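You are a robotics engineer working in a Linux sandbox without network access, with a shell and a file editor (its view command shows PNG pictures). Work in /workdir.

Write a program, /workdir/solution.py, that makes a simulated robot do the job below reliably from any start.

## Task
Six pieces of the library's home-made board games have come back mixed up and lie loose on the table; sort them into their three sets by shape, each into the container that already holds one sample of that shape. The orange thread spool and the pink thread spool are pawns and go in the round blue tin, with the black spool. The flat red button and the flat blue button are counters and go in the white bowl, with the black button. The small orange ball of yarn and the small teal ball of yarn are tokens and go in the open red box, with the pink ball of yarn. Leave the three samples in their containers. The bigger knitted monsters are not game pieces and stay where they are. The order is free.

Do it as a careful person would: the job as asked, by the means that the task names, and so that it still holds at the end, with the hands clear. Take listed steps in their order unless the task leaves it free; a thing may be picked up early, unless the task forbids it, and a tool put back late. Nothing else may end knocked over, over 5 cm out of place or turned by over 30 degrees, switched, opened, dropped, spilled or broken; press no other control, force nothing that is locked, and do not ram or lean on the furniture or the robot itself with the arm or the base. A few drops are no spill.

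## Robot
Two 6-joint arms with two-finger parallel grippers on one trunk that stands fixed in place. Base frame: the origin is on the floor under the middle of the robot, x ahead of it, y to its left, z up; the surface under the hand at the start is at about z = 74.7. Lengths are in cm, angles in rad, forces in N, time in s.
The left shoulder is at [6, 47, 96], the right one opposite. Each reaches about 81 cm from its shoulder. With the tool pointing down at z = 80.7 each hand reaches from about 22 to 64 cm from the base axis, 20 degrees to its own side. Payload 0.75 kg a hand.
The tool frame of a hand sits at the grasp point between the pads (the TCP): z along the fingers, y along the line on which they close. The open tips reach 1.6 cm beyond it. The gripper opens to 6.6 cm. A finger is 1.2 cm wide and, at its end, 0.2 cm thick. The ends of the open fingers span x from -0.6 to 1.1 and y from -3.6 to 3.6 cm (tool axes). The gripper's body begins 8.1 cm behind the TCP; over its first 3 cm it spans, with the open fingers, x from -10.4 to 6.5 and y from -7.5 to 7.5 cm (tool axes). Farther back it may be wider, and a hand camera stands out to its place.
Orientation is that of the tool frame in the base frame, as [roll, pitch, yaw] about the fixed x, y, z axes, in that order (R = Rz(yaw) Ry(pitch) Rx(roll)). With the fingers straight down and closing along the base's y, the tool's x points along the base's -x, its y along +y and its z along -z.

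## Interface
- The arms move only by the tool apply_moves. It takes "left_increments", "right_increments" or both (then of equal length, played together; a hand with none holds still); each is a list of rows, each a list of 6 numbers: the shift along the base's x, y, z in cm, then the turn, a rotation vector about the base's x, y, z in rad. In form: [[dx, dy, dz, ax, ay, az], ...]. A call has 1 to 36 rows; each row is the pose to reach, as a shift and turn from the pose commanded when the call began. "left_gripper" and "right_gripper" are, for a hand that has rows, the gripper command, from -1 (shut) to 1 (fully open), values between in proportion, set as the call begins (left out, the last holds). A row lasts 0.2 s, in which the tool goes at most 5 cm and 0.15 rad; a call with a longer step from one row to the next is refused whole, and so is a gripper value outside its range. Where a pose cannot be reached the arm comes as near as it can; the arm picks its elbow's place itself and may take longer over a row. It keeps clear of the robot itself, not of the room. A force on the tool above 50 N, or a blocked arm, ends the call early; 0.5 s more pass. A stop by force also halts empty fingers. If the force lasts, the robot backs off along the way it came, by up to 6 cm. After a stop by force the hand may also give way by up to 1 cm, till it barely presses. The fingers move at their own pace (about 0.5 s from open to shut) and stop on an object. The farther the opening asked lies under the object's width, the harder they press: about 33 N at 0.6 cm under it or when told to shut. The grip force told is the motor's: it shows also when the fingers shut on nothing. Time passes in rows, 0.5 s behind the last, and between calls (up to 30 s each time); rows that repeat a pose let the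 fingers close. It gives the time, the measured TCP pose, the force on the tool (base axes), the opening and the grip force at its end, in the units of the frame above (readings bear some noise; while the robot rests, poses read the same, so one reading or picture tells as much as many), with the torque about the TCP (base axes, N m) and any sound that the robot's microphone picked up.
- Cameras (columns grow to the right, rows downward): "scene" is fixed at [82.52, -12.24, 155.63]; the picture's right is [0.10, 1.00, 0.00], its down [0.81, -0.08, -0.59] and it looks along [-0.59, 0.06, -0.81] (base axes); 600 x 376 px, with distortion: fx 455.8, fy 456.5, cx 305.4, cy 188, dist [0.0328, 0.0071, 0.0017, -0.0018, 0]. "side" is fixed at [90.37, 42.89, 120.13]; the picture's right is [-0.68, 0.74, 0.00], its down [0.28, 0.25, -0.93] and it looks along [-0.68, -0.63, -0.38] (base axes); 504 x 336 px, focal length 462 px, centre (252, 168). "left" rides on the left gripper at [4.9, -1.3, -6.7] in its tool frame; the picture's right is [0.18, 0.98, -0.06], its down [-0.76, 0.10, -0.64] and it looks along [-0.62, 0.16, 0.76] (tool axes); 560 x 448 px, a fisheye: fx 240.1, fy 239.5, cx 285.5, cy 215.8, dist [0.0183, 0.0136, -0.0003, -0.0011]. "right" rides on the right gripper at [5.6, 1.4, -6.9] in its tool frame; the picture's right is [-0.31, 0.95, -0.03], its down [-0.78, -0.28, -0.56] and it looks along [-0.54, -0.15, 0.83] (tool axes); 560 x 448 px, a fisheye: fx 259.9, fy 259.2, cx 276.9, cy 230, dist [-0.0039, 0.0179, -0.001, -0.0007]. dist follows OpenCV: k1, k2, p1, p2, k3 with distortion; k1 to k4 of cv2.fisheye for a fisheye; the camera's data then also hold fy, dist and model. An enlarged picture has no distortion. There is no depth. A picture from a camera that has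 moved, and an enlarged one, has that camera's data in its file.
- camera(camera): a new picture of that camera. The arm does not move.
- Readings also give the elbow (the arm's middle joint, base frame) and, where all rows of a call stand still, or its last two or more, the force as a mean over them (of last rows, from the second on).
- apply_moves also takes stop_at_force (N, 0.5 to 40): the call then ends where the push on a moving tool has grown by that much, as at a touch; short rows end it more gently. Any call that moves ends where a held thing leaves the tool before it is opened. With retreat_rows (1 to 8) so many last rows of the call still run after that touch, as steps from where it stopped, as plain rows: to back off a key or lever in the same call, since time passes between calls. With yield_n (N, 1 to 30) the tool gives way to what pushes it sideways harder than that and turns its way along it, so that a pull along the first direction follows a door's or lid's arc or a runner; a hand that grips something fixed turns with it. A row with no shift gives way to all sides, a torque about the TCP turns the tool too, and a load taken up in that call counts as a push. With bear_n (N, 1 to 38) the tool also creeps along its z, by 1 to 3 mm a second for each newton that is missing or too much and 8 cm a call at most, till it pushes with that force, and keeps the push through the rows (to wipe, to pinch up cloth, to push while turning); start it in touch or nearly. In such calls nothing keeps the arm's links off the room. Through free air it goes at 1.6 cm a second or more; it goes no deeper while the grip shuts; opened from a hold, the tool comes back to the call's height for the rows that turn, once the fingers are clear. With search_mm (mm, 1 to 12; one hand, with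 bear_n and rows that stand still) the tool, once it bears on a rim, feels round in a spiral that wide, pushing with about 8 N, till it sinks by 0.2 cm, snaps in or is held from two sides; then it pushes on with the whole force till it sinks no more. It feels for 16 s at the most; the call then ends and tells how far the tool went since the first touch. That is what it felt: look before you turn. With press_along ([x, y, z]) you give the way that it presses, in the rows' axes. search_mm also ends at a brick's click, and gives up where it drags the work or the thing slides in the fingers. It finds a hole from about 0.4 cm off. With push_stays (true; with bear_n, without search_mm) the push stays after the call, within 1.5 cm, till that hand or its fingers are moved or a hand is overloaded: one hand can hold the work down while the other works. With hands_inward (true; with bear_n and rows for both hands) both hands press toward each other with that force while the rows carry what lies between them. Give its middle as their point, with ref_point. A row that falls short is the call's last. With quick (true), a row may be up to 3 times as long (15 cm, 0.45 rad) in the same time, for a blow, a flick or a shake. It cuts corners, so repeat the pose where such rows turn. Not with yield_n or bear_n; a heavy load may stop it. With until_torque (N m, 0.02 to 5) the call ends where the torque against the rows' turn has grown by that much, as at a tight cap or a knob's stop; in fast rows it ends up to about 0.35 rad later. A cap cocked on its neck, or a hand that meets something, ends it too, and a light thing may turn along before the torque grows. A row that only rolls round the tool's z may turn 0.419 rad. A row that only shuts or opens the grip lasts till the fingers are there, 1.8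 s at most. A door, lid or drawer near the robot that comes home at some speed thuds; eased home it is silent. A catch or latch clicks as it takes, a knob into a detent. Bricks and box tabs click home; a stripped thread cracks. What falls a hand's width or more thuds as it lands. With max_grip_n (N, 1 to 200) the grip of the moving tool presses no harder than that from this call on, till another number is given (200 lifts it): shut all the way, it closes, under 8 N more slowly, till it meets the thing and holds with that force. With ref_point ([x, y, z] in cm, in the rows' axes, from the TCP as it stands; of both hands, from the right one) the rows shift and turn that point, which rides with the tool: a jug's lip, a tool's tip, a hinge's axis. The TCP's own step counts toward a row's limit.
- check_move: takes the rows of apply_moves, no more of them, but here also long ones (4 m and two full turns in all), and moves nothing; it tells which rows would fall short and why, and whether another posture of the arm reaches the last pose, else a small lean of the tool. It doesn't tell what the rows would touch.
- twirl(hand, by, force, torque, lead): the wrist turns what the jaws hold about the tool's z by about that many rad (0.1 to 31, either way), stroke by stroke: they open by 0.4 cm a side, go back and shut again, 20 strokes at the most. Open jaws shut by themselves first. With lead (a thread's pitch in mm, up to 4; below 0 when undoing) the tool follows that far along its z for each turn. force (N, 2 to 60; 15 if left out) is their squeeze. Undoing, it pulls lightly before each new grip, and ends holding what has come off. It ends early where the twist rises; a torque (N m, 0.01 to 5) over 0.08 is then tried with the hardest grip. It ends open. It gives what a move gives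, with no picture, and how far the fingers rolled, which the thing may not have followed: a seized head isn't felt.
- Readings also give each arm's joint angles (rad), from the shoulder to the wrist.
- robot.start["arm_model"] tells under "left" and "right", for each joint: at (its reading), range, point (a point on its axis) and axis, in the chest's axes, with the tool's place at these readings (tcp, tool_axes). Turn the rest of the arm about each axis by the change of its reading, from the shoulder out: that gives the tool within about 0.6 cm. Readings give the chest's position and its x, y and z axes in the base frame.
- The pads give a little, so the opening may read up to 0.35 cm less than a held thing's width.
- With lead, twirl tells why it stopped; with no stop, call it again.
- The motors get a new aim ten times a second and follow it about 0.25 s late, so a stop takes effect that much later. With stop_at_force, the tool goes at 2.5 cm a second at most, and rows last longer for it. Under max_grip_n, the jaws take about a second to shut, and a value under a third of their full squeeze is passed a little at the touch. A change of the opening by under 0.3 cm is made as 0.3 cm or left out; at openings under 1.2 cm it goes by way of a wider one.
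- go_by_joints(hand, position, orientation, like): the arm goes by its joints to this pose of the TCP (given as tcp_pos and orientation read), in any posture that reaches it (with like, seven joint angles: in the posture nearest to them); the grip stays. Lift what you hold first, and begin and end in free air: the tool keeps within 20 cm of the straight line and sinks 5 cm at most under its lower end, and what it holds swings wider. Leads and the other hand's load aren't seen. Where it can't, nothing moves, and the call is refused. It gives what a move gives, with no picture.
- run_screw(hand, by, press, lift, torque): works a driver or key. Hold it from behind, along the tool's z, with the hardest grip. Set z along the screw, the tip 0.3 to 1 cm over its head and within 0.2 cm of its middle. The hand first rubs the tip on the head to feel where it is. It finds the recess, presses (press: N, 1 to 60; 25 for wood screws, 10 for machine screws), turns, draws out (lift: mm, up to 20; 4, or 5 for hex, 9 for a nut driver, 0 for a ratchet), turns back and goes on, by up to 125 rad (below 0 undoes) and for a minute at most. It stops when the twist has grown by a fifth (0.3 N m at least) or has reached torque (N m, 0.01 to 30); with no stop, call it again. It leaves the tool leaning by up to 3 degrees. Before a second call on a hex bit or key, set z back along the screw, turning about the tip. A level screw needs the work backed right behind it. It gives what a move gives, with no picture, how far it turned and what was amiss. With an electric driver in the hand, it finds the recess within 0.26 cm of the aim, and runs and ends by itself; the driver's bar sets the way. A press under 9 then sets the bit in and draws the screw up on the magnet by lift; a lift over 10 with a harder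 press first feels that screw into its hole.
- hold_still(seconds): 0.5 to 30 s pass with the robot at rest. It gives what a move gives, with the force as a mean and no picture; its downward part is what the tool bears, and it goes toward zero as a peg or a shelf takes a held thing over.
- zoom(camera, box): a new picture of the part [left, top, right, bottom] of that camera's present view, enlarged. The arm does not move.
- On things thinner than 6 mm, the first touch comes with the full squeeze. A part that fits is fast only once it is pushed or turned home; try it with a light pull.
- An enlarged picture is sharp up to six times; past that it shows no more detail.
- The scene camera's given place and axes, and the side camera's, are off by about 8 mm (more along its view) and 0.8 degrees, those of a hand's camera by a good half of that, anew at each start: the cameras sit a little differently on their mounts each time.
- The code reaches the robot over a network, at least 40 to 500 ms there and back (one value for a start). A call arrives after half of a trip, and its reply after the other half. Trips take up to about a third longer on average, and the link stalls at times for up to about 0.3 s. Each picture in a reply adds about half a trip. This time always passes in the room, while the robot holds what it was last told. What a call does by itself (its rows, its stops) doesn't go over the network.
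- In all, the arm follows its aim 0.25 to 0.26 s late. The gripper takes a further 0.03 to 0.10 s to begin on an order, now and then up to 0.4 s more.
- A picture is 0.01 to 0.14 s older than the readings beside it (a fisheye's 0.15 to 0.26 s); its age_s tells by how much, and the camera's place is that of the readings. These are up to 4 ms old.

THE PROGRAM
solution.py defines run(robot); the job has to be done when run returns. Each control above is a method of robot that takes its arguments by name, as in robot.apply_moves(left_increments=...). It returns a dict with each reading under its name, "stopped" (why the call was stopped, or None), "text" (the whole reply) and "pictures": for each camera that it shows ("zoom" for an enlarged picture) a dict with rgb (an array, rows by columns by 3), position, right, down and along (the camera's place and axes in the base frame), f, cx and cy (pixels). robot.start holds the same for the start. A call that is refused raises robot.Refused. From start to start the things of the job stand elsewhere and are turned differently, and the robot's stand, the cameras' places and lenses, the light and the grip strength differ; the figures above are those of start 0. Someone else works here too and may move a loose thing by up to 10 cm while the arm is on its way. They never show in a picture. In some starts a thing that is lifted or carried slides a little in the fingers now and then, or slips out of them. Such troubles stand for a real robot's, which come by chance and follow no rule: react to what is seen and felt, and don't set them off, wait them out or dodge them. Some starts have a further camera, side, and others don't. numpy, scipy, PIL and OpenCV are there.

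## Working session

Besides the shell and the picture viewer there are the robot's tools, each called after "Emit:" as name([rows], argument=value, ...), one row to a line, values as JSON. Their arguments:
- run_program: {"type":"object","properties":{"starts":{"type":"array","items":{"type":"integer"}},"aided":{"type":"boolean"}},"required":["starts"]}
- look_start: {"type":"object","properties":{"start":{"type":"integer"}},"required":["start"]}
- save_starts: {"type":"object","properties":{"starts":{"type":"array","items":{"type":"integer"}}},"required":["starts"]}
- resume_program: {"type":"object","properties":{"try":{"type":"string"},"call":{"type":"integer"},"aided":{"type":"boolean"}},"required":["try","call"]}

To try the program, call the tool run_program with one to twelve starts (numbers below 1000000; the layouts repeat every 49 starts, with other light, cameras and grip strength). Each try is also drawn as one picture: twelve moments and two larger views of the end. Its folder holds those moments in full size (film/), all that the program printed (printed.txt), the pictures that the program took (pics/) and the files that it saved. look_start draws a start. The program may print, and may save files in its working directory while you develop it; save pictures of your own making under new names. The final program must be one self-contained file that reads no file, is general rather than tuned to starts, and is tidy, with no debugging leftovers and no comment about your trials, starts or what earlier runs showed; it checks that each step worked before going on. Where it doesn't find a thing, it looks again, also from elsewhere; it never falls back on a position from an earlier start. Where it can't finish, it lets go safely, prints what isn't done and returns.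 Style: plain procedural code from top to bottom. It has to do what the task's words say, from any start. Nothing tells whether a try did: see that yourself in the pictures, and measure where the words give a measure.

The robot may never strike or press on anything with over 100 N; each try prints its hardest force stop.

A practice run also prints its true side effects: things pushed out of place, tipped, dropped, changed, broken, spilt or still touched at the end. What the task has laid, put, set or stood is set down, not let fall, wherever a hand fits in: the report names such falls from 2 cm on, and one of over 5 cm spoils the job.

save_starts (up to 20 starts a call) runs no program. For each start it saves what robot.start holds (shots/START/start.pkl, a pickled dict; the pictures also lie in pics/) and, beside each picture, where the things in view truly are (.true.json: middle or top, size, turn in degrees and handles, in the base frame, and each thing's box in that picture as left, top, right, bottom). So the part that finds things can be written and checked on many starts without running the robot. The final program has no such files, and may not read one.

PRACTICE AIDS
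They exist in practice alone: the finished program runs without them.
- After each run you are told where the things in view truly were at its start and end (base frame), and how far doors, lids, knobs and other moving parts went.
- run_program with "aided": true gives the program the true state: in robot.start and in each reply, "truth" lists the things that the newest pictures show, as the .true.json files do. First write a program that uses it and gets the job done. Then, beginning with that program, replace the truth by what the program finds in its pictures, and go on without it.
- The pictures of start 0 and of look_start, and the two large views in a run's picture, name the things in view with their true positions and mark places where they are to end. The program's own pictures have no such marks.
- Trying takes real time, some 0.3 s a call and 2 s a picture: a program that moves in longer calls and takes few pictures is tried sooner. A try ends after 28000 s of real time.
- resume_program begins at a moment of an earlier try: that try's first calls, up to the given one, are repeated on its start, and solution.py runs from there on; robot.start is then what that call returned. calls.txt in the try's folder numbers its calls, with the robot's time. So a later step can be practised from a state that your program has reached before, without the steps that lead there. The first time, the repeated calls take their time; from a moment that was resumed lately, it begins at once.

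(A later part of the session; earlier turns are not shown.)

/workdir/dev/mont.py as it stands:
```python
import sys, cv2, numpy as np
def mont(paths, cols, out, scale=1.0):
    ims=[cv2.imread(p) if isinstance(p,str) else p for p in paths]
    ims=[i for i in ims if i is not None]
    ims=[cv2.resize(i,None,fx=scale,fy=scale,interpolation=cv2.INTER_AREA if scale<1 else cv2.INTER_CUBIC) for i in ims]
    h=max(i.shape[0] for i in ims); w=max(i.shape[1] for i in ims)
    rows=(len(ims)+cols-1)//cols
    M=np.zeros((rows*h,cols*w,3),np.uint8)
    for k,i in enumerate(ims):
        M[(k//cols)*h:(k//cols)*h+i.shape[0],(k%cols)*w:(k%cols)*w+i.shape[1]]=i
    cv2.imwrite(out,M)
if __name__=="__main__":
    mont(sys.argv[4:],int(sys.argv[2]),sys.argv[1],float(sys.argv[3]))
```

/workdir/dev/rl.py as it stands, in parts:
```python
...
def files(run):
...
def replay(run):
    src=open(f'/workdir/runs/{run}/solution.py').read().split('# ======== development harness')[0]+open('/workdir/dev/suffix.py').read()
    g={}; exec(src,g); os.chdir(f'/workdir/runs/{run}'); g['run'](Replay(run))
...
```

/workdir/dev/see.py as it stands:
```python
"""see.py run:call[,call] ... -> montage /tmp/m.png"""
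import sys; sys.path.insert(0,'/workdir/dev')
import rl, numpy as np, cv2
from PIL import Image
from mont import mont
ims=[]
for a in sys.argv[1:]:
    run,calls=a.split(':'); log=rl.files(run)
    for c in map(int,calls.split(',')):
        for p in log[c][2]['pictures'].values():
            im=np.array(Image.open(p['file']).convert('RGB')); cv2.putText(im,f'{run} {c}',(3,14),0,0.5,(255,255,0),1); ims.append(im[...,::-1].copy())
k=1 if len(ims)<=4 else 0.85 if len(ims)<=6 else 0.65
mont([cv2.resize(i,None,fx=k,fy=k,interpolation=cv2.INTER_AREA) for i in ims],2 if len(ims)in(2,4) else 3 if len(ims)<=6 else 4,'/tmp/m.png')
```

Emit:
run_program(starts=[9,10,11,12,13,14,15,16,17,18,19], aided=true)

```text
start 9: the program ran to its end; ended at 418 s after 195 calls; force stops 0; side effects: none; picture: runs/009_start9/film.png
truly, at the start (base frame, cm): thread spool middle [36.1, 11.9, 77.0], turned 70.0 degrees; biscuit tin middle [48.6, 13.2, 78.2], turned -92.0 degrees; thread spool middle [31.9, -7.5, 77.0], turned 122.0 degrees; button middle [33.1, -22.7, 75.0], turned -66.0 degrees; bead bowl middle [49.9, -4.8, 77.0], turned -92.0 degrees; button middle [35.1, -0.3, 75.0], turned 178.0 degrees; yarn oddment middle [31.9, -13.9, 76.3]; gift box middle [47.2, -21.7, 79.5], turned -92.0 degrees; yarn oddment middle [31.9, -0.9, 76.3]; thread spool middle [48.6, 13.2, 77.3], turned -92.0 degrees; yarn oddment middle [47.2, -21.7, 76.5]; button middle [49.9, -4.8, 75.8], turned -92.0 degrees
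truly, at the end (base frame, cm): thread spool middle [51.7, 10.0, 77.3], turned 45.0 degrees; biscuit tin middle [48.6, 13.2, 78.2], turned -92.0 degrees; thread spool middle [51.0, 16.5, 77.3], turned -129.0 degrees; button middle [49.6, -4.9, 76.1], turned -48.0 degrees; bead bowl middle [49.9, -4.8, 77.0], turned -92.0 degrees; button middle [49.7, -5.1, 76.5], turned 166.0 degrees; yarn oddment middle [50.4, -22.2, 76.5]; gift box middle [47.2, -21.7, 79.5], turned -92.0 degrees; yarn oddment middle [47.0, -18.0, 76.5]; counter reset button middle [60.8, 47.2, 91.2], slid to -0.0 (shut 0.0, open 0.4); knitted eye middle [52.9, -58.9, 76.2], turned -83.0 degrees; knitted eye middle [53.4, -62.8, 76.3], turned -33.0 degrees; knitted square middle [58.2, -48.6, 75.2], its own corners [[54.5, -43.2, 75.3], [54.8, -53.2, 75.1], [61.7, -54.0, 75.1], [61.4, -44.0, 75.1]], 100% lying open; needle ring middle [68.6, 49.0, 90.0], turned to 0.0 degrees (shut 0.0, open 360.0); knitted eye middle [57.2, -58.3, 76.2], turned 67.0 degrees; knitting mill crank middle [68.1, 37.6, 91.6], turned to 0.0 degrees (shut 0.0, open 360.0)
truly, parts that move: counter reset button slides from 0 (shut) to 4 (open) mm: -0 at the start, -0 to -0 on the way, -0 at the end; needle ring turns from 0 (shut) to 360 (open) degrees: 0 at the start, 0 to 0 on the way, 0 at the end; knitting mill crank turns from 0 (shut) to 360 (open) degrees: 0 at the start, 0 to 0 on the way, 0 at the end; row counter button slides from 0 (shut) to 4 (open) mm: -0 at the start, -0 to -0 on the way, -0 at the end

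start 10: the program ran to its end; ended at 523 s after 281 calls; force stops 0; side effects: none; picture: runs/009_start10/film.png
truly, at the start (base frame, cm): thread spool middle [36.3, 10.2, 76.6], turned -114.0 degrees; biscuit tin middle [52.0, 24.3, 77.8], turned -87.0 degrees; thread spool middle [38.0, -2.3, 76.6], turned 135.0 degrees; button middle [40.7, -11.9, 74.6], turned 147.0 degrees; bead bowl middle [54.8, 6.4, 76.6], turned -87.0 degrees; button middle [38.1, 23.9, 74.6], turned 117.0 degrees; yarn oddment middle [45.1, -0.5, 75.9]; gift box middle [53.6, -10.7, 78.9], turned -87.0 degrees; yarn oddment middle [45.8, 12.4, 75.9]; thread spool middle [52.0, 24.3, 77.0], turned -87.0 degrees; button middle [54.8, 6.4, 75.3], turned -87.0 degrees; yarn oddment middle [53.6, -10.7, 76.0]; row counter button middle [64.0, 31.4, 76.8], slid to -0.0 (shut 0.0, open 0.4); row counter middle [64.7, 30.7, 75.5], turned -136.0 degrees
truly, at the end (base frame, cm): thread spool middle [55.7, 22.3, 77.0], turned -79.0 degrees; biscuit tin middle [52.0, 24.3, 77.8], turned -87.0 degrees; thread spool middle [49.7, 21.0, 77.0], turned 68.0 degrees; button middle [55.3, 6.2, 76.1], turned 148.0 degrees; bead bowl middle [54.8, 6.4, 76.6], turned -88.0 degrees; button middle [54.9, 6.3, 75.7], turned 84.0 degrees; yarn oddment middle [57.4, -10.7, 76.0]; gift box middle [53.6, -10.7, 78.9], turned -87.0 degrees; yarn oddment middle [53.3, -6.4, 76.1]; counter reset button middle [61.3, 59.1, 90.7], slid to -0.0 (shut 0.0, open 0.4); knitting mill crank middle [69.4, 50.2, 91.2], turned to 0.0 degrees (shut 0.0, open 360.0); thread spool middle [52.0, 24.3, 77.0], turned -87.0 degrees; needle ring middle [68.9, 61.6, 89.5], turned to 0.0 degrees (shut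 0.0, open 360.0); knitted eye middle [65.0, -55.2, 75.9], turned -4.0 degrees; knitted eye middle [66.1, -51.2, 75.9], turned -54.0 degrees; knitted eye middle [67.1, -47.2, 75.8], turned -104.0 degrees
truly, parts that move: row counter button slides from 0 (shut) to 4 (open) mm: -0 at the start, -0 to -0 on the way, -0 at the end; counter reset button slides from 0 (shut) to 4 (open) mm: -0 at the start, -0 to -0 on the way, -0 at the end; knitting mill crank turns from 0 (shut) to 360 (open) degrees: 0 at the start, 0 to 0 on the way, 0 at the end; needle ring turns from 0 (shut) to 360 (open) degrees: 0 at the start, 0 to 0 on the way, 0 at the end

start 11: the program ran to its end; ended at 336 s after 181 calls; force stops 0; side effects: none; picture: runs/009_start11/film.png
truly, at the start (base frame, cm): thread spool middle [57.4, -42.9, 77.9], turned 110.0 degrees; biscuit tin middle [62.1, -56.5, 79.3], turned -134.0 degrees; thread spool middle [40.1, -54.9, 77.9], turned -6.0 degrees; button middle [25.1, -71.8, 76.0], turned 38.0 degrees; bead bowl middle [51.1, -70.9, 78.0], turned -134.0 degrees; button middle [50.0, -45.0, 76.0], turned -55.0 degrees; yarn oddment middle [31.6, -72.9, 77.3]; gift box middle [38.0, -81.9, 80.3], turned -134.0 degrees; yarn oddment middle [37.0, -60.1, 77.3]
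truly, at the end (base frame, cm): thread spool middle [66.3, -57.4, 78.3], turned 128.0 degrees; biscuit tin middle [62.1, -56.5, 79.3], turned -134.0 degrees; thread spool middle [57.7, -55.4, 78.3], turned -44.0 degrees; button middle [51.3, -70.9, 77.1], turned 53.0 degrees; bead bowl middle [51.1, -70.9, 78.0], turned -134.0 degrees; button middle [51.1, -71.1, 77.5], turned -84.0 degrees; yarn oddment middle [40.7, -84.4, 77.4]; gift box middle [38.0, -81.9, 80.3], turned -134.0 degrees; yarn oddment middle [35.4, -84.2, 77.4]; thread spool middle [62.1, -56.5, 78.3], turned -134.0 degrees; yarn oddment middle [38.0, -81.9, 77.4]
truly, parts that move: row counter button slides from 0 (shut) to 4 (open) mm: -0 at the start, -0 to -0 on the way, -0 at the end; knitting mill crank turns from 0 (shut) to 360 (open) degrees: 0 at the start, 0 to 0 on the way, 0 at the end; needle ring turns from 0 (shut) to 360 (open) degrees: 0 at the start, 0 to 0 on the way, 0 at the end

start 12: the program ran to its end; ended at 431 s after 205 calls; force stops 0; side effects: none; picture: runs/009_start12/film.png
truly, at the start (base frame, cm): thread spool middle [38.6, 18.9, 76.3], turned -89.0 degrees; biscuit tin middle [51.5, 16.5, 77.7], turned -94.0 degrees; thread spool middle [41.4, -1.3, 76.3], turned 19.0 degrees; button middle [39.5, -16.3, 74.5], turned -100.0 degrees; bead bowl middle [52.1, -1.6, 76.4], turned -94.0 degrees; button middle [39.9, 8.7, 74.5], turned 31.0 degrees; yarn oddment middle [35.0, -10.2, 75.7]; gift box middle [48.8, -18.4, 78.9], turned -94.0 degrees; yarn oddment middle [33.8, 3.6, 75.7]; thread spool middle [51.5, 16.5, 76.6], turned -94.0 degrees; yarn oddment middle [48.8, -18.4, 75.9]; button middle [52.1, -1.6, 75.2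], turned -94.0 degrees; row counter button middle [64.5, 20.1, 76.7], slid to -0.0 (shut 0.0, open 0.4); three-eyed monster topper middle [63.6, -17.8, 76.4], turned -69.0 degrees; row counter middle [65.4, 20.0, 75.4], turned -97.0 degrees; eyeless monster topper middle [58.1, -36.2, 75.8], turned -49.0 degrees
truly, at the end (base frame, cm): thread spool middle [55.3, 14.6, 76.6], turned -114.0 degrees; biscuit tin middle [51.5, 16.5, 77.7], turned -94.0 degrees; thread spool middle [49.1, 13.5, 76.6], turned -56.0 degrees; button middle [51.9, -2.0, 75.6], turned -53.0 degrees; bead bowl middle [52.1, -1.6, 76.4], turned -94.0 degrees; button middle [52.8, -1.9, 75.9], turned -38.0 degrees; yarn oddment middle [52.4, -18.7, 75.9]; gift box middle [48.8, -18.4, 78.9], turned -94.0 degrees; yarn oddment middle [49.3, -14.6, 75.9]; knitted eye middle [57.0, -58.2, 75.7], turned -73.0 degrees; knitted square middle [58.8, -45.7, 74.6], its own corners [[55.3, -40.1, 74.7], [55.2, -50.2, 74.5], [62.1, -51.2, 74.5], [62.2, -41.2, 74.6]], 100% lying open; eyeless monster topper middle [58.1, -36.2, 75.8], turned -49.0 degrees; knitted eye middle [58.1, -62.0, 75.7], turned -23.0 degrees; knitted eye middle [60.9, -57.0, 75.7], turned 77.0 degrees; rubber stamp middle [52.4, -72.3, 78.2], turned -17.0 degrees; eye tray middle [60.1, -61.4, 75.0], turned -73.0 degrees
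truly, parts that move: row counter button slides from 0 (shut) to 4 (open) mm: -0 at the start, -0 to -0 on the way, -0 at the end; knitting mill crank turns from 0 (shut) to 360 (open) degrees: 0 at the start, 0 to 0 on the way, 0 at the end; needle ring turns from 0 (shut) to 360 (open) degrees: 0 at the start, 0 to 0 on the way, 0 at the end; counter reset button slides from 0 (shut) to 4 (open) mm: -0 at the start, -0 to -0 on the way, -0 at the end

start 13: the program did not end by itself; ended at 66 s after 44 calls; force stops 0; side effects: none; picture: runs/009_start13/film.png
truly, at the start (base frame, cm): thread spool middle [37.9, 30.4, 76.7], turned 56.0 degrees; biscuit tin middle [49.6, 21.7, 77.9], turned -86.0 degrees; thread spool middle [36.4, 2.3, 76.7], turned 34.0 degrees; button middle [42.6, -22.9, 74.8], turned 145.0 degrees; bead bowl middle [52.8, 3.9, 76.8], turned -86.0 degrees; button middle [34.0, 7.3, 74.8], turned -166.0 degrees; yarn oddment middle [41.7, -3.9, 76.0]; gift box middle [51.9, -13.2, 79.5], turned -86.0 degrees; yarn oddment middle [38.1, 15.6, 76.0]; yarn oddment middle [51.9, -13.2, 76.2]; thread spool middle [49.6, 21.7, 77.0], turned -86.0 degrees; button middle [52.8, 3.9, 75.5], turned -86.0 degrees
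truly, at the end (base frame, cm): thread spool middle [37.9, 30.4, 76.7], turned 56.0 degrees; biscuit tin middle [49.6, 21.7, 77.9], turned -86.0 degrees; thread spool middle [36.4, 2.3, 76.7], turned 34.0 degrees; button middle [42.6, -22.9, 74.8], turned 145.0 degrees; bead bowl middle [52.8, 3.9, 76.8], turned -86.0 degrees; button middle [34.0, 7.3, 74.8], turned -166.0 degrees; yarn oddment middle [41.7, -3.9, 76.0]; gift box middle [51.9, -13.2, 79.5], turned -86.0 degrees; yarn oddment middle [38.1, 15.6, 76.0]; counter reset button middle [58.2, 56.7, 90.9], slid to -0.0 (shut 0.0, open 0.4); knitting mill crank middle [66.4, 48.0, 91.4], turned to 0.0 degrees (shut 0.0, open 360.0); thread spool middle [49.6, 21.7, 77.0], turned -86.0 degrees; rubber stamp middle [61.2, -65.0, 78.5], turned 52.0 degrees; knitted eye middle [65.0, -53.0, 76.1], turned -64.0 degrees; knitted square middle [65.7, -38.8, 74.9], its own corners [[61.4, -33.8, 75.0], [62.7, -43.7, 74.9], [69.7, -43.8, 74.9], [68.3, -33.9, 74.9]], 100% lying open; knitted eye middle [66.7, -56.5, 76.0], turned -14.0 degrees
truly, parts that move: counter reset button slides from 0 (shut) to 4 (open) mm: -0 at the start, -0 to -0 on the way, -0 at the end; knitting mill crank turns from 0 (shut) to 360 (open) degrees: 0 at the start, 0 to 0 on the way, 0 at the end; needle ring turns from 0 (shut) to 360 (open) degrees: 0 at the start, 0 to 0 on the way, 0 at the end; row counter button slides from 0 (shut) to 4 (open) mm: -0 at the start, -0 to -0 on the way, -0 at the end

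start 14: the program ran to its end; ended at 484 s after 238 calls; force stops 0; side effects: none; picture: runs/009_start14/film.png
truly, at the start (base frame, cm): thread spool middle [40.2, 13.8, 76.4], turned 174.0 degrees; biscuit tin middle [51.6, 15.2, 77.7], turned -93.0 degrees; thread spool middle [37.3, -11.1, 76.4], turned 173.0 degrees; button middle [35.0, -1.0, 74.3], turned -128.0 degrees; bead bowl middle [52.5, -2.9, 76.3], turned -93.0 degrees; button middle [41.2, -6.4, 74.3], turned 74.0 degrees; yarn oddment middle [37.7, -17.4, 75.6]; gift box middle [49.5, -19.7, 78.7], turned -93.0 degrees; yarn oddment middle [39.5, 7.5, 75.6]; thread spool middle [51.6, 15.2, 76.8], turned -93.0 degrees; yarn oddment middle [49.5, -19.7, 75.8]; button middle [52.5, -2.9, 75.1], turned -93.0 degrees; eyeless monster topper middle [57.0, -37.7, 75.7], turned -105.0 degrees
truly, at the end (base frame, cm): thread spool middle [54.9, 13.4, 76.8], turned -179.0 degrees; biscuit tin middle [51.6, 15.2, 77.7], turned -93.0 degrees; thread spool middle [48.9, 10.7, 76.8], turned 114.0 degrees; button middle [52.3, -3.1, 75.5], turned -139.0 degrees; bead bowl middle [52.5, -2.9, 76.3], turned -93.0 degrees; button middle [54.2, -2.6, 75.5], turned 32.0 degrees; yarn oddment middle [53.3, -19.8, 75.9]; gift box middle [49.5, -19.7, 78.7], turned -93.0 degrees; yarn oddment middle [49.4, -23.4, 75.8]; eyeless monster topper middle [57.0, -37.7, 75.7], turned -105.0 degrees; knitted eye middle [58.4, -58.4, 75.6], turned -76.0 degrees; knitted square middle [60.1, -46.8, 74.5], its own corners [[56.4, -41.3, 74.6], [56.5, -51.3, 74.4], [63.4, -52.3, 74.4], [63.3, -42.2, 74.5]], 100% lying open; knitting mill crank middle [71.6, 39.2, 91.0], turned to 0.0 degrees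 (shut 0.0, open 360.0); knitted eye middle [59.4, -62.2, 75.5], turned -26.0 degrees; needle ring middle [72.2, 50.6, 89.3], turned to 0.0 degrees (shut 0.0, open 360.0); knitted eye middle [62.1, -57.5, 75.6], turned 74.0 degrees
truly, parts that move: knitting mill crank turns from 0 (shut) to 360 (open) degrees: 0 at the start, 0 to 0 on the way, 0 at the end; needle ring turns from 0 (shut) to 360 (open) degrees: 0 at the start, 0 to 0 on the way, 0 at the end; row counter button slides from 0 (shut) to 4 (open) mm: -0 at the start, -0 to -0 on the way, -0 at the end; counter reset button slides from 0 (shut) to 4 (open) mm: -0 at the start, -0 to -0 on the way, -0 at the end

start 15: the program ran to its end; ended at 327 s after 171 calls; force stops 0; side effects: none; picture: runs/009_start15/film.png
truly, at the start (base frame, cm): thread spool middle [56.5, -40.6, 78.2], turned 75.0 degrees; biscuit tin middle [61.9, -53.1, 79.5], turned -136.0 degrees; thread spool middle [45.0, -58.4, 78.2], turned -98.0 degrees; button middle [20.2, -69.8, 76.1], turned -62.0 degrees; bead bowl middle [50.2, -66.9, 78.1], turned -136.0 degrees; button middle [34.0, -57.5, 76.1], turned 64.0 degrees; yarn oddment middle [37.6, -60.2, 77.4]; gift box middle [36.5, -77.2, 80.5], turned -136.0 degrees; yarn oddment middle [39.9, -54.9, 77.4]; thread spool middle [61.9, -53.1, 78.5], turned -136.0 degrees
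truly, at the end (base frame, cm): thread spool middle [66.1, -53.2, 78.5], turned 117.0 degrees; biscuit tin middle [61.9, -53.1, 79.5], turned -136.0 degrees; thread spool middle [57.9, -53.1, 78.5], turned -62.0 degrees; button middle [49.9, -67.6, 77.3], turned -49.0 degrees; bead bowl middle [50.2, -66.9, 78.1], turned -136.0 degrees; button middle [49.9, -67.1, 77.6], turned 27.0 degrees; yarn oddment middle [38.5, -79.9, 77.6]; gift box middle [36.5, -77.2, 80.5], turned -136.0 degrees; yarn oddment middle [39.1, -74.2, 77.6]; thread spool middle [61.9, -53.1, 78.5], turned -136.0 degrees; yarn oddment middle [36.5, -77.2, 77.6]
truly, parts that move: row counter button slides from 0 (shut) to 4 (open) mm: -0 at the start, -0 to -0 on the way, -0 at the end; knitting mill crank turns from 0 (shut) to 360 (open) degrees: 0 at the start, 0 to 0 on the way, 0 at the end; counter reset button slides from 0 (shut) to 4 (open) mm: -0 at the start, -0 to -0 on the way, -0 at the end

start 16: the program did not end by itself; ended at 67 s after 44 calls; force stops 0; side effects: none; picture: runs/009_start16/film.png
truly, at the start (base frame, cm): thread spool middle [29.8, 25.3, 76.3], turned 159.0 degrees; biscuit tin middle [44.6, 23.7, 77.6], turned -84.0 degrees; thread spool middle [34.9, -0.3, 76.3], turned 132.0 degrees; button middle [31.3, -15.6, 74.5], turned 159.0 degrees; bead bowl middle [48.5, 6.0, 76.5], turned -84.0 degrees; button middle [28.7, 9.4, 74.5], turned 94.0 degrees; yarn oddment middle [38.1, -6.6, 75.8]; gift box middle [48.3, -11.1, 79.2], turned -84.0 degrees; yarn oddment middle [37.6, 9.5, 75.8]; yarn oddment middle [48.3, -11.1, 76.0]; button middle [48.5, 6.0, 75.3], turned -84.0 degrees; thread spool middle [44.6, 23.7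, 76.6], turned -84.0 degrees; eyeless monster topper middle [59.1, -22.6, 75.9], turned -68.0 degrees; three-eyed monster topper middle [64.0, -15.6, 76.4], turned -41.0 degrees
truly, at the end (base frame, cm): thread spool middle [29.8, 25.3, 76.3], turned 159.0 degrees; biscuit tin middle [44.6, 23.7, 77.6], turned -84.0 degrees; thread spool middle [34.9, -0.3, 76.3], turned 132.0 degrees; button middle [31.3, -15.6, 74.5], turned 159.0 degrees; bead bowl middle [48.5, 6.0, 76.5], turned -84.0 degrees; button middle [28.7, 9.4, 74.5], turned 94.0 degrees; yarn oddment middle [38.1, -6.6, 75.8]; gift box middle [48.3, -11.1, 79.2], turned -84.0 degrees; yarn oddment middle [37.6, 9.5, 75.8]; knitting mill crank middle [60.4, 50.7, 91.1], turned to 0.0 degrees (shut 0.0, open 360.0); needle ring middle [59.2, 62.0, 89.5], turned to 0.0 degrees (shut 0.0, open 360.0); knitted eye middle [54.4, -48.9, 75.8], turned -57.0 degrees; knitted eye middle [56.7, -52.5, 75.7], turned -7.0 degrees; thread spool middle [44.6, 23.7, 76.6], turned -84.0 degrees; knitted eye middle [57.8, -46.8, 75.8], turned 93.0 degrees; row counter button middle [56.4, 34.2, 76.7], slid to -0.0 (shut 0.0, open 0.4)
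truly, parts that move: knitting mill crank turns from 0 (shut) to 360 (open) degrees: 0 at the start, 0 to 0 on the way, 0 at the end; needle ring turns from 0 (shut) to 360 (open) degrees: 0 at the start, 0 to 0 on the way, 0 at the end; row counter button slides from 0 (shut) to 4 (open) mm: -0 at the start, -0 to -0 on the way, -0 at the end
  #44 locate_container box True [ 48.5  -11.1   74.14] size 6.54 yaw 0.10 score 0.81
  #44 locate_container tin True [45.   23.85 74.14] size 7.46 yaw 0.00 score 0.78
  #44 locate_container bowl True [48.75  6.1  74.14] size 5.26 yaw 0.00 score 0.70

start 17: the program ran to its end; ended at 445 s after 257 calls; force stops 0; side effects: none; picture: runs/009_start17/film.png
truly, at the start (base frame, cm): thread spool middle [35.1, 16.3, 77.5], turned -68.0 degrees; biscuit tin middle [50.8, 24.1, 79.0], turned -88.0 degrees; thread spool middle [35.9, 0.0, 77.5], turned 152.0 degrees; button middle [40.1, -16.0, 75.5], turned 8.0 degrees; bead bowl middle [53.4, 6.2, 77.5], turned -88.0 degrees; button middle [35.4, 24.0, 75.5], turned -1.0 degrees; yarn oddment middle [39.7, -5.8, 76.8]; gift box middle [52.0, -10.9, 80.0], turned -88.0 degrees; yarn oddment middle [41.5, 11.5, 76.8]; yarn oddment middle [52.0, -10.9, 77.0]; thread spool middle [50.8, 24.1, 77.8], turned -88.0 degrees; button middle [53.4, 6.2, 76.3], turned -88.0 degrees; eyeless monster topper middle [59.7, -24.0, 76.9], turned -51.0 degrees; three-eyed monster topper middle [67.3, -12.5, 77.4], turned -27.0 degrees
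truly, at the end (base frame, cm): thread spool middle [54.2, 22.2, 77.8], turned -53.0 degrees; biscuit tin middle [50.8, 24.1, 79.0], turned -88.0 degrees; thread spool middle [47.3, 26.2, 77.8], turned 178.0 degrees; button middle [53.4, 6.1, 77.0], turned 33.0 degrees; bead bowl middle [53.4, 6.2, 77.5], turned -88.0 degrees; button middle [53.6, 5.8, 76.6], turned -23.0 degrees; yarn oddment middle [55.2, -10.8, 77.0]; gift box middle [52.0, -10.9, 80.0], turned -88.0 degrees; yarn oddment middle [51.6, -7.5, 77.0]; counter reset button middle [60.5, 58.8, 91.6], slid to -0.0 (shut 0.0, open 0.4); knitted eye middle [58.1, -50.0, 76.7], turned -48.0 degrees; knitting mill crank middle [68.5, 49.8, 92.1], turned to 0.0 degrees (shut 0.0, open 360.0); thread spool middle [50.8, 24.1, 77.8], turned -88.0 degrees; knitted eye middle [61.2, -47.2, 76.8], turned 102.0 degrees; knitted eye middle [60.6, -52.8, 76.7], turned 2.0 degrees; needle ring middle [68.1, 61.2, 90.5], turned to 0.0 degrees (shut 0.0, open 360.0)
truly, parts that move: counter reset button slides from 0 (shut) to 4 (open) mm: -0 at the start, -0 to -0 on the way, -0 at the end; knitting mill crank turns from 0 (shut) to 360 (open) degrees: 0 at the start, 0 to 0 on the way, 0 at the end; needle ring turns from 0 (shut) to 360 (open) degrees: 0 at the start, 0 to 0 on the way, 0 at the end; row counter button slides from 0 (shut) to 4 (open) mm: -0 at the start, -0 to -0 on the way, -0 at the end

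start 18: the program ran to its end; ended at 455 s after 212 calls; force stops 0; side effects: none; picture: runs/009_start18/film.png
truly, at the start (base frame, cm): thread spool middle [29.9, 28.8, 77.7], turned 83.0 degrees; biscuit tin middle [46.3, 22.2, 78.8], turned -86.0 degrees; thread spool middle [33.0, -3.4, 77.7], turned -26.0 degrees; button middle [40.0, -19.9, 75.6], turned 49.0 degrees; bead bowl middle [49.7, 4.4, 77.5], turned -86.0 degrees; button middle [30.8, 9.0, 75.6], turned -46.0 degrees; yarn oddment middle [40.5, 6.5, 76.8]; gift box middle [49.0, -12.7, 79.9], turned -86.0 degrees; yarn oddment middle [31.6, 3.8, 76.8]; thread spool middle [46.3, 22.2, 78.0], turned -86.0 degrees; button middle [49.7, 4.4, 76.3], turned -86.0 degrees; yarn oddment middle [49.0, -12.7, 77.0]; three-eyed monster topper middle [61.2, -17.3, 77.5], turned -85.0 degrees
truly, at the end (base frame, cm): thread spool middle [49.9, 20.0, 78.0], turned 62.0 degrees; biscuit tin middle [46.3, 22.2, 78.8], turned -86.0 degrees; thread spool middle [44.8, 18.0, 78.0], turned -82.0 degrees; button middle [49.4, 4.2, 76.7], turned 72.0 degrees; bead bowl middle [49.5, 4.3, 77.5], turned -85.0 degrees; button middle [49.8, 4.1, 77.0], turned -48.0 degrees; yarn oddment middle [52.1, -12.5, 77.0]; gift box middle [49.0, -12.7, 79.9], turned -86.0 degrees; yarn oddment middle [48.6, -9.2, 77.0]; counter reset button middle [54.5, 57.4, 91.7], slid to -0.0 (shut 0.0, open 0.4); knitting mill crank middle [62.8, 48.7, 92.2], turned to 0.0 degrees (shut 0.0, open 360.0); needle ring middle [62.0, 60.0, 90.5], turned to 0.0 degrees (shut 0.0, open 360.0); knitted eye middle [60.5, -49.5, 76.7], turned -82.0 degrees; thread spool middle [46.3, 22.2, 78.0], turned -86.0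 degrees; knitted eye middle [61.0, -53.4, 76.8], turned -32.0 degrees; knitted eye middle [61.6, -57.4, 76.8], turned 18.0 degrees
truly, parts that move: counter reset button slides from 0 (shut) to 4 (open) mm: -0 at the start, -0 to -0 on the way, -0 at the end; knitting mill crank turns from 0 (shut) to 360 (open) degrees: 0 at the start, 0 to 0 on the way, 0 at the end; needle ring turns from 0 (shut) to 360 (open) degrees: 0 at the start, 0 to 0 on the way, 0 at the end; row counter button slides from 0 (shut) to 4 (open) mm: -0 at the start, -0 to -0 on the way, -0 at the end

start 19: the program ran to its end; ended at 375 s after 204 calls; force stops 0; side effects: none; picture: runs/009_start19/film.png
truly, at the start (base frame, cm): thread spool middle [32.4, 23.8, 77.4], turned 108.0 degrees; biscuit tin middle [47.2, 16.5, 78.6], turned -91.0 degrees; thread spool middle [37.1, -7.0, 77.4], turned -101.0 degrees; button middle [35.5, -23.3, 75.3], turned -180.0 degrees; bead bowl middle [48.8, -1.6, 77.3], turned -91.0 degrees; button middle [29.7, 0.4, 75.3], turned 68.0 degrees; yarn oddment middle [33.3, -17.4, 76.6]; gift box middle [46.5, -18.5, 80.0], turned -91.0 degrees; yarn oddment middle [33.7, 5.7, 76.6]; yarn oddment middle [46.5, -18.5, 76.8]; button middle [48.8, -1.6, 76.1], turned -91.0 degrees; thread spool middle [47.2, 16.5, 77.8], turned -91.0 degrees; eyeless monster topper middle [56.0, -35.9, 76.7], turned -87.0 degrees; three-eyed monster topper middle [62.7, -18.0, 77.2], turned -39.0 degrees
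truly, at the end (base frame, cm): thread spool middle [51.0, 14.4, 77.8], turned 149.0 degrees; biscuit tin middle [47.2, 16.5, 78.6], turned -91.0 degrees; thread spool middle [44.8, 12.5, 77.8], turned -162.0 degrees; button middle [48.5, -1.7, 76.4], turned -134.0 degrees; bead bowl middle [48.8, -1.6, 77.3], turned -91.0 degrees; button middle [49.0, -1.7, 76.8], turned 47.0 degrees; yarn oddment middle [49.9, -18.8, 76.8]; gift box middle [46.5, -18.5, 80.0], turned -91.0 degrees; yarn oddment middle [46.4, -14.9, 76.8]; knitted eye middle [49.0, -57.5, 76.5], turned -61.0 degrees; knitted eye middle [52.8, -55.4, 76.5], turned 89.0 degrees; knitted eye middle [50.8, -60.7, 76.5], turned -11.0 degrees; knitted eye middle [54.6, -58.7, 76.6], turned 139.0 degrees; eye tray middle [52.7, -59.7, 75.8], turned -61.0 degrees; eyeless monster topper middle [56.0, -35.9, 76.7], turned -87.0 degrees; knitted eye middle [52.6, -64.0, 76.5], turned 39.0 degrees
truly, parts that move: knitting mill crank turns from 0 (shut) to 360 (open) degrees: 0 at the start, 0 to 0 on the way, 0 at the end; needle ring turns from 0 (shut) to 360 (open) degrees: 0 at the start, 0 to 0 on the way, 0 at the end; row counter button slides from 0 (shut) to 4 (open) mm: -0 at the start, -0 to -0 on the way, -0 at the end
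```

```bash
cd /workdir; cat runs/009_start13/printed.txt | tail -5; ls runs/009_start13 runs/009_start16; tail -3 runs/009_start13/calls.txt; dmesg 2>/dev/null | tail -5; free -m; cat /sys/fs/cgroup/memory.events /sys/fs/cgroup/memory.max /sys/fs/cgroup/memory.peak 2>/dev/null; python - <<'EOF'
import sys,resource,io,contextlib; sys.path.insert(0,'dev')
import rl
print(resource.getrusage(0).ru_maxrss/1e3)
with contextlib.redirect_stdout(io.StringIO()): rl.replay('009_start12')
print(resource.getrusage(0).ru_maxrss/1e3)
EOF
for s in 9 10 11 12 14 15 17 18 19; do echo "== $s"; grep "has_moved True\|slipped\|pick False\|search_\|!!\|Not sorted\|settle False\|set_down False\|touch_down False\|container.*False\|LYING\|cpu" runs/009_start$s/printed.txt | cut -c1-160; done
```

```text
runs/009_start13:
calls.txt
film
film.png
pics
printed.txt
solution.py

runs/009_start16:
calls.txt
film
film.png
pics
printed.txt
solution.py
42 65.2 s apply_moves
43 65.4 s camera
44 65.6 s camera
               total        used        free      shared  buff/cache   available
Mem:            3987         352        3636          13         218        3634
Swap:              0           0           0
31.928
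597.752
== 9
cpu 60
== 10
#74 search_piece pink spool [38.27 -2.41 76.65]
  #83 has_moved True pink spool [37.44  5.13 76.6 ] 0.95 None
  #83 search_piece True
  #83 pick False width 5.25 at [ 33.14  47.19 102.21]
  #198 !! right hand out of reach, approached as far as the arm can: row 14 (row 14: the arm is stretched; short by 0.4 cm and 0.035 rad)
cpu 74
== 11
#122 search_piece red button [ 25.33 -71.92  76.15]
  #126 has_moved True red button [ 34.76 -69.8   76.15] 0.90 None
  #126 search_piece True
  #126 pick False width 6.59 at [ 23.56 -71.2   92.94]
cpu 50
== 12
cpu 63
== 14
#50 search_piece orange spool [40.9  13.52 76.61]
  #57 has_moved True orange spool [41.6  20.4  76.61] 0.95 None
  #57 search_piece True
  #57 pick False width 6.60 at [39.21 14.   91.17]
#168 search_piece teal ball [ 49.8  -23.74  76.11]
  #180 search_piece True
cpu 60
== 15
cpu 49
== 17
  #180 !! right hand out of reach, approached as far as the arm can: row 14 (row 14: the arm is stretched; short by 0.6 cm and 0.07 rad)
cpu 70
== 18
#50 search_piece orange spool [30.   28.48 77.84]
  #57 has_moved True orange spool [32.26 20.63 77.89] 0.93 None
  #57 search_piece True
  #57 pick False width 6.60 at [28.3  28.59 91.76]
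cpu 54
== 19
cpu 59
```

```bash
cd /workdir && sed -n '/transfer.*teal ball/,$p' runs/009_start14/printed.txt | cut -c1-170 | head -75; grep -B12 -A8 '!!' runs/009_start17/printed.txt | cut -c1-170
```

```text
#148 transfer t=318 right teal ball[39.82  7.   75.91] 0.75 -> box
   grasp [39.96  7.23 75.21] yaw 1.01 lean 0.36 w 5.6 gap 3.00
   release [ 49.63 -23.46  76.88] yaw -1.66 lean 0.24 w 3.9 gap 1.15 drop 1.5
  #151 note_pieces teal ball[40.16  7.22 75.91] 0.99
  #153 note_pieces teal ball[40.18  7.22 75.91] 0.96
  #155 pick True width 1.50 at [40.09  7.39 74.91]
  #159 locate_container box True [ 50.09 -20.5   74.46] size 6.08 yaw 1.50 score 0.50
  #166 set_down True [ 49.78 -23.91  76.88] yaw -1.66 lean 0.24 w 3.9 gap 1.15 drop 1.5
  #168 note_pieces False
#168 search_piece teal ball [ 49.8  -23.74  76.11]
  #171 has_moved False orange spool [ 66.41 -20.46  75.91] 0.56 2.0943951023931953
  #171 note_pieces False
  #174 note_pieces False
  #177 has_moved False orange spool [ 71.98 -31.89  75.91] 0.59 2.8797932657906435
  #177 note_pieces False
  #180 has_moved False orange spool [ 66.68 -18.18  75.91] 0.67 0.0
  #180 note_pieces teal ball[ 49.8  -23.74  76.11] 0.96
  #180 search_piece True
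#180 transfer t=388 right red button[35.65 -1.21 74.64] 0.98 -> bowl
   grasp [35.65 -1.21 74.54] yaw 1.00 lean 0.00 w 4.6 gap 3.00
   release [53.31 -3.23 76.31] yaw 0.79 lean 0.36 w 3.2 gap 0.95 drop 0.3
  #183 note_pieces red button[35.61 -1.32 74.64] 0.99
  #185 note_pieces red button[35.6  -1.35 74.64] 1.00
  #187 note_pieces red button[35.62 -1.31 74.64] 1.00
  #195 touch_down True h 0.07 F [-8.0, -12.7, 6.5]
  #196 pick True width 2.05 at [35.61 -1.22 74.52]
  #200 locate_container bowl True [53.14 -3.4  74.46] size 5.26 yaw 0.00 score 0.47
  #209 set_down True [53.16 -3.38 76.31] yaw 0.79 lean 0.36 w 3.2 gap 0.95 drop 0.3
  #211 note_pieces red button[53.13 -3.47 75.39] 1.00
#211 transfer t=437 right blue button[41.75 -6.71 74.64] 1.00 -> bowl
   grasp [41.75 -6.71 74.54] yaw 1.10 lean 0.00 w 4.6 gap 1.78
   release [53.16 -3.38 76.66] yaw 0.79 lean 0.36 w 3.2 gap 1.10 drop 0.3
  #214 note_pieces blue button[41.77 -6.76 74.64] 0.96
  #216 note_pieces blue button[41.74 -6.77 74.64] 0.99
  #218 note_pieces blue button[41.74 -6.8  74.64] 1.00
  #223 touch_down True h 0.04 F [-1.6, -1.5, 8.2]
  #224 pick True width 2.05 at [41.71 -6.79 74.5 ]
  #228 locate_container bowl True [53.29 -3.25 74.46] size 5.26 yaw 0.00 score 0.46
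  #234 set_down True [53.31 -3.23 76.66] yaw 0.79 lean 0.36 w 3.2 gap 1.10 drop 0.3
  #236 note_pieces blue button[54.99 -3.05 75.39] 0.73
All six pieces are sorted.
cpu 60
                                                                                                                                                                          
  #152 note_pieces teal ball[41.78 11.56 76.96] 1.00
  #154 note_pieces teal ball[41.7  11.59 76.96] 1.00
  #156 pick True width 1.60 at [41.4  11.8  75.82]
  #160 note_pieces False
  #166 set_down True [39.53 -0.18 76.52] yaw -1.05 lean 0.12 w 5.2 gap 3.00 drop 0.3
  #168 note_pieces teal ball[39.72 -0.55 76.96] 0.98
#168 transfer t=286 right teal ball[39.72 -0.55 76.96] 0.98 -> box
   grasp [39.8  -0.53 76.22] yaw 0.18 lean 0.12 w 5.6 gap 3.00
   release [52.29 -7.27 77.53] yaw 1.61 lean 0.24 w 3.9 gap 0.93 drop 1.1
  #174 note_pieces teal ball[39.68 -0.59 76.96] 1.00
  #176 note_pieces teal ball[39.68 -0.59 76.96] 1.00
  #178 pick True width 1.60 at [39.89 -0.75 76.2 ]
  #180 !! right hand out of reach, approached as far as the arm can: row 14 (row 14: the arm is stretched; short by 0.6 cm and 0.07 rad)
  #182 locate_container box True [ 52.29 -11.05  75.51] size 6.18 yaw 0.04 score 0.38
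  #186 settle True 3 miss [-0.2  -0.15 -0.41] [-0.34  0.62 -0.04]
  #189 settle True 3 miss [-0.18 -0.12 -0.34] [-0.3   0.37  0.26]
  #192 set_down True [52.14 -7.37 77.53] yaw 1.61 lean 0.24 w 3.9 gap 0.93 drop 1.1
  #194 note_pieces teal ball[51.92 -7.45 77.16] 0.99
#194 transfer t=340 right red button[ 40.6  -15.92  75.69] 0.75 -> [39.49 -0.1  75.51]
   grasp [ 40.61 -15.92  75.59] yaw 0.35 lean 0.12 w 4.6 gap 2.65
   release [39.5  -0.1  75.89] yaw 0.26 lean 0.12 w 4.2 gap 3.00 drop 0.3
```

```bash
cd /workdir && python dev/see.py 009_start14:168,171,174,228,236 009_start17:182; python - <<'EOF'
import sys; sys.path.insert(0,'dev')
import rl
log=rl.files('009_start14')
for i in range(224,237):
    n,k,r=log[i]
    if n=='apply_moves': print(i,r['right_tcp_pos'],r['right_width'],r['right_grasp_force'],r['right_force'],r['stopped'])
    else: print([(t['name'],t['centre']) for t in r['truth'] if t['name']=='button'])
EOF
```

```text
224 [41.17, -6.04, 75.85] 2.05 22.3 [-1.1, -0.8, 8.8] None
225 [40.56, -6.74, 78.01] 2.05 23.4 [-1.6, 0.4, -8.1] None
226 [52.55, -2.52, 86.41] 2.05 23.1 [-16.6, -15.4, 2.3] None
227 [52.47, -2.94, 82.97] 2.05 22.3 [3.2, 2.9, 5.7] None
[('button', [52.3, -3.1, 75.5]), ('button', [52.6, -2.7, 81.4]), ('button', [52.5, -2.9, 75.1])]
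229 [52.43, -3.14, 81.6] 2.05 21.9 [-20.2, -18.3, 1.6] None
230 [52.62, -2.9, 80.74] 2.05 22.7 [-0.9, -0.2, 5.3] None
231 [52.55, -2.99, 78.24] 2.05 22.6 [2.5, 2.5, 5.5] None
232 [52.44, -3.1, 77.81] 3.15 0.0 [-19.8, -17.8, 4.1] None
233 [52.09, -3.33, 78.3] 3.15 0.1 [-1.8, 0.0, -7.3] None
234 [52.78, -2.75, 84.43] 3.15 0.1 [24.3, 23.0, -3.3] None
235 [52.77, -2.76, 84.41] 6.6 0.0 [8.3, 8.5, -5.4] None
[('button', [52.3, -3.1, 75.5]), ('button', [54.2, -2.6, 75.5]), ('button', [52.5, -2.9, 75.1])]
```

View /tmp/m.png

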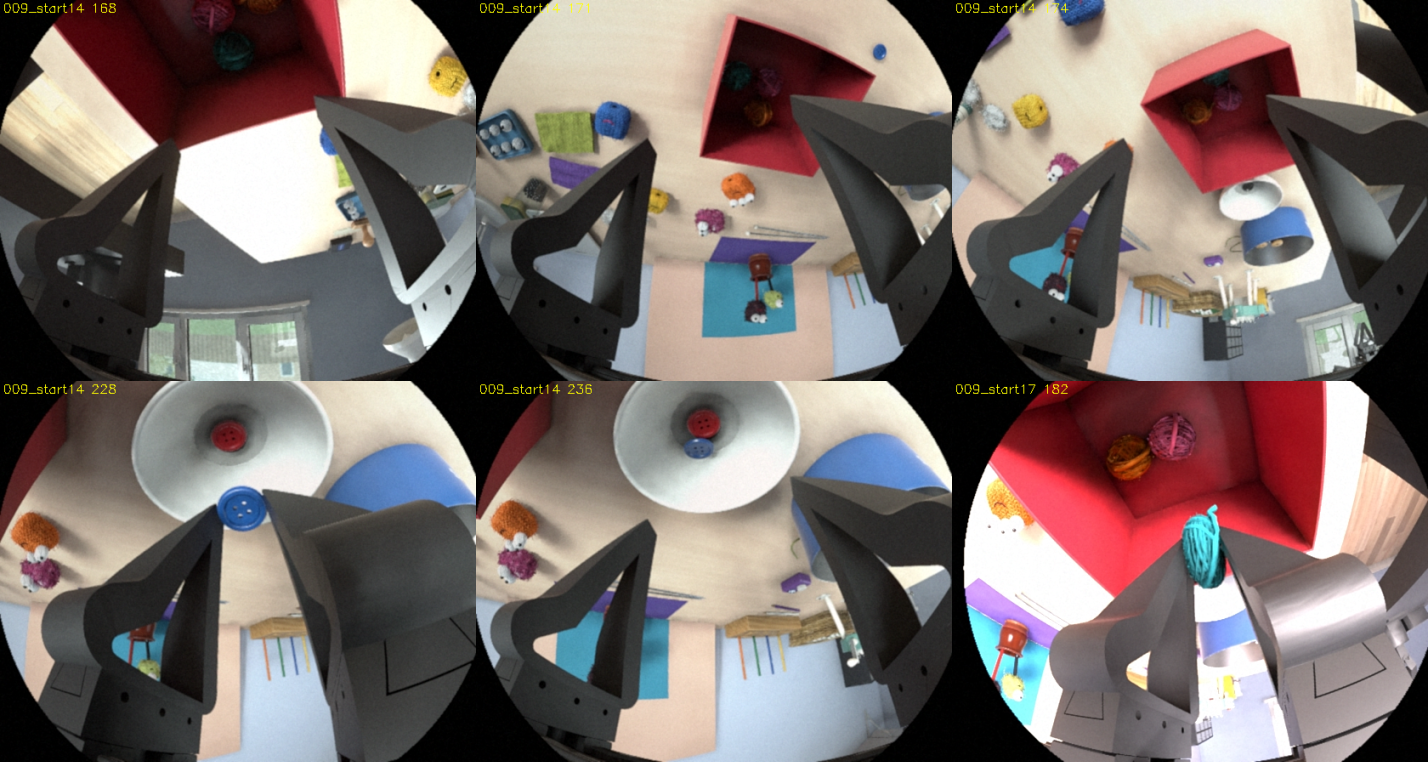

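```bash
cd /workdir && cat > dev/t_slide.py <<'EOF'
import sys,pickle; sys.path.insert(0,'/workdir/dev')
import rl, numpy as np
np.set_printoptions(precision=1,suppress=True,linewidth=220)
N={'spool':'thread spool','ball':'yarn oddment','button':'button'}
for run in sys.argv[1:]:
    log=rl.files(run); snaps=pickle.load(open(f'/workdir/runs/{run}/snap.pkl','rb')); out=[]
    for a,b in zip(snaps,snaps[1:]):
        if b['held'] and not a['held'] and b['hand']:
            n=b['held']; p=a['pieces'][n]['pos']
            near=lambda s,p: min((np.array(t['centre']) for t in log[s['call']][2]['truth'] if t['name']==N[n.split()[1]]),key=lambda c:np.linalg.norm(c-p),default=np.full(3,np.nan))
            off=p-near(a,p); h,R=b['hand']
            out.append('%s%s'%(n.split()[1][:2],(near(b,h)+off-h)@R))
    print(run[4:],' '.join(out))
EOF
python dev/t_slide.py 008_start{3,4,5,6,7,8} 009_start{9,10,11,12,14,15,17,18,19}
```

```text
start3 sp[0.7 0.1 0. ] sp[ 0.3 -0.  -0.1] ba[-0.1  0.3 -1. ] bu[-0.1  0.1 -0. ] bu[ 0.2  0.1 -0. ] ba[-0.1  0.  -0.9] ba[ 0. -0. -1.]
start4 sp[ 0.4  0.  -0.1] sp[ 0.  -0.1 -0. ] ba[-0.1 -0.1 -0.9] ba[-0.4 -0.2 -0.8] bu[ 0.1 -0.1 -0.1] bu[-0.1 -0.1 -0.1]
start5 sp[ 0.5 -0.1  0.2] sp[0.8 0.2 0.1] ba[-0.   0.  -0.9] ba[-0.4  0.  -1. ] bu[-0.   0.2 -0. ] bu[ 0.2 -0.  -0. ] bu[ 0.1  0.1 -0.1]
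start6 sp[0.1 0.  0.3] sp[0.4 0.1 0.3] ba[-0.1  0.1 -0.8] ba[-0.2  0.  -0.9] bu[-0.   0.   0.2] bu[-0. -0. -0.]
start7 sp[ 0.5 -0.  -0.4] sp[ 0.8  0.1 -0.2] ba[-0.4 -0.  -1.4] ba[-0.2  0.  -1. ] bu[ 0.2 -0.  -0.2] bu[ 0.1  0.  -0.2]
start8 sp[ 0.4 -0.   0.2] ba[-0.3 -0.1 -0.9] ba[-0.2 -0.  -1.1] bu[0.2 0.  0.1] bu[-0.   0.  -0.2] sp[ 0.4 -0.2  0. ]
start9 sp[0.3 0.1 0.1] sp[0.3 0.1 0. ] ba[-0.1 -0.  -0.9] ba[-0.1  0.  -1.1] bu[ 0.2 -0.  -0.1] bu[ 0.3 -0.  -0.2]
start10 sp[0.6 0.1 0.6] sp[ 0.5 -0.   0.4] ba[-0.1 -0.  -0.8] bu[-0.1  0.1 -0.1] ba[-0.2  0.  -0.9] ba[ 0.1  0.1 -0.6] bu[-0.1  0.  -0. ] bu[-0.1  0.1 -0.1]
start11 sp[ 0.3 -0.1  0.1] sp[0.3 0.1 0.3] ba[ 0.   0.2 -0.8] ba[-0.1  0.  -1.1] bu[-0.1  0.1 -0. ] bu[ 0.1 -0.  -0.1]
start12 sp[0.3 0.1 0.3] sp[ 0.2 -0.1  0. ] ba[-0.1  0.1 -0.8] ba[-0.3  0.  -1. ] bu[ 0.4 -0.2  0.2] bu[-0.1 -0.  -0.2]
start14 sp[0.4 0.1 0.5] sp[0.3 0.1 0.1] ba[ 0.   0.3 -0.9] ba[-0.1  0.1 -1.1] bu[ 0.   0.1 -0.1] bu[-0.1  0.2 -0.2]
start15 sp[ 0.3 -0.3  0.4] sp[ 0.1 -0.3  0.3] ba[ 0.2 -0.2 -0.9] ba[ 0.1  0.1 -1. ] bu[-0.2 -0.3  0.1] bu[ 0.2 -0.3  0.1]
start17 sp[ 0.1 -0.1  0.3] sp[-0.1  0.   0.1] ba[ 0.1  0.1 -0.8] bu[-0.  -0.1 -0. ] ba[-0.3  0.  -1. ] ba[-0.  -0.  -0.7] bu[ 0.2 -0.1  0.1] bu[-0.2  0.   0. ]
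start18 sp[0.3 0.  0.5] sp[0.4 0.2 0.4] ba[-0.2 -0.1 -0.7] ba[-0.  -0.1 -0.8] bu[-0.   0.1 -0.1] bu[-0.3  0.  -0.3]
start19 sp[0.1 0.3 0.5] sp[0.1 0.1 0.1] ba[-0.2 -0.2 -0.7] ba[-0.2 -0.1 -0.7] bu[ 0.1  0.  -0.1] bu[-0.1 -0.1 -0. ]
```

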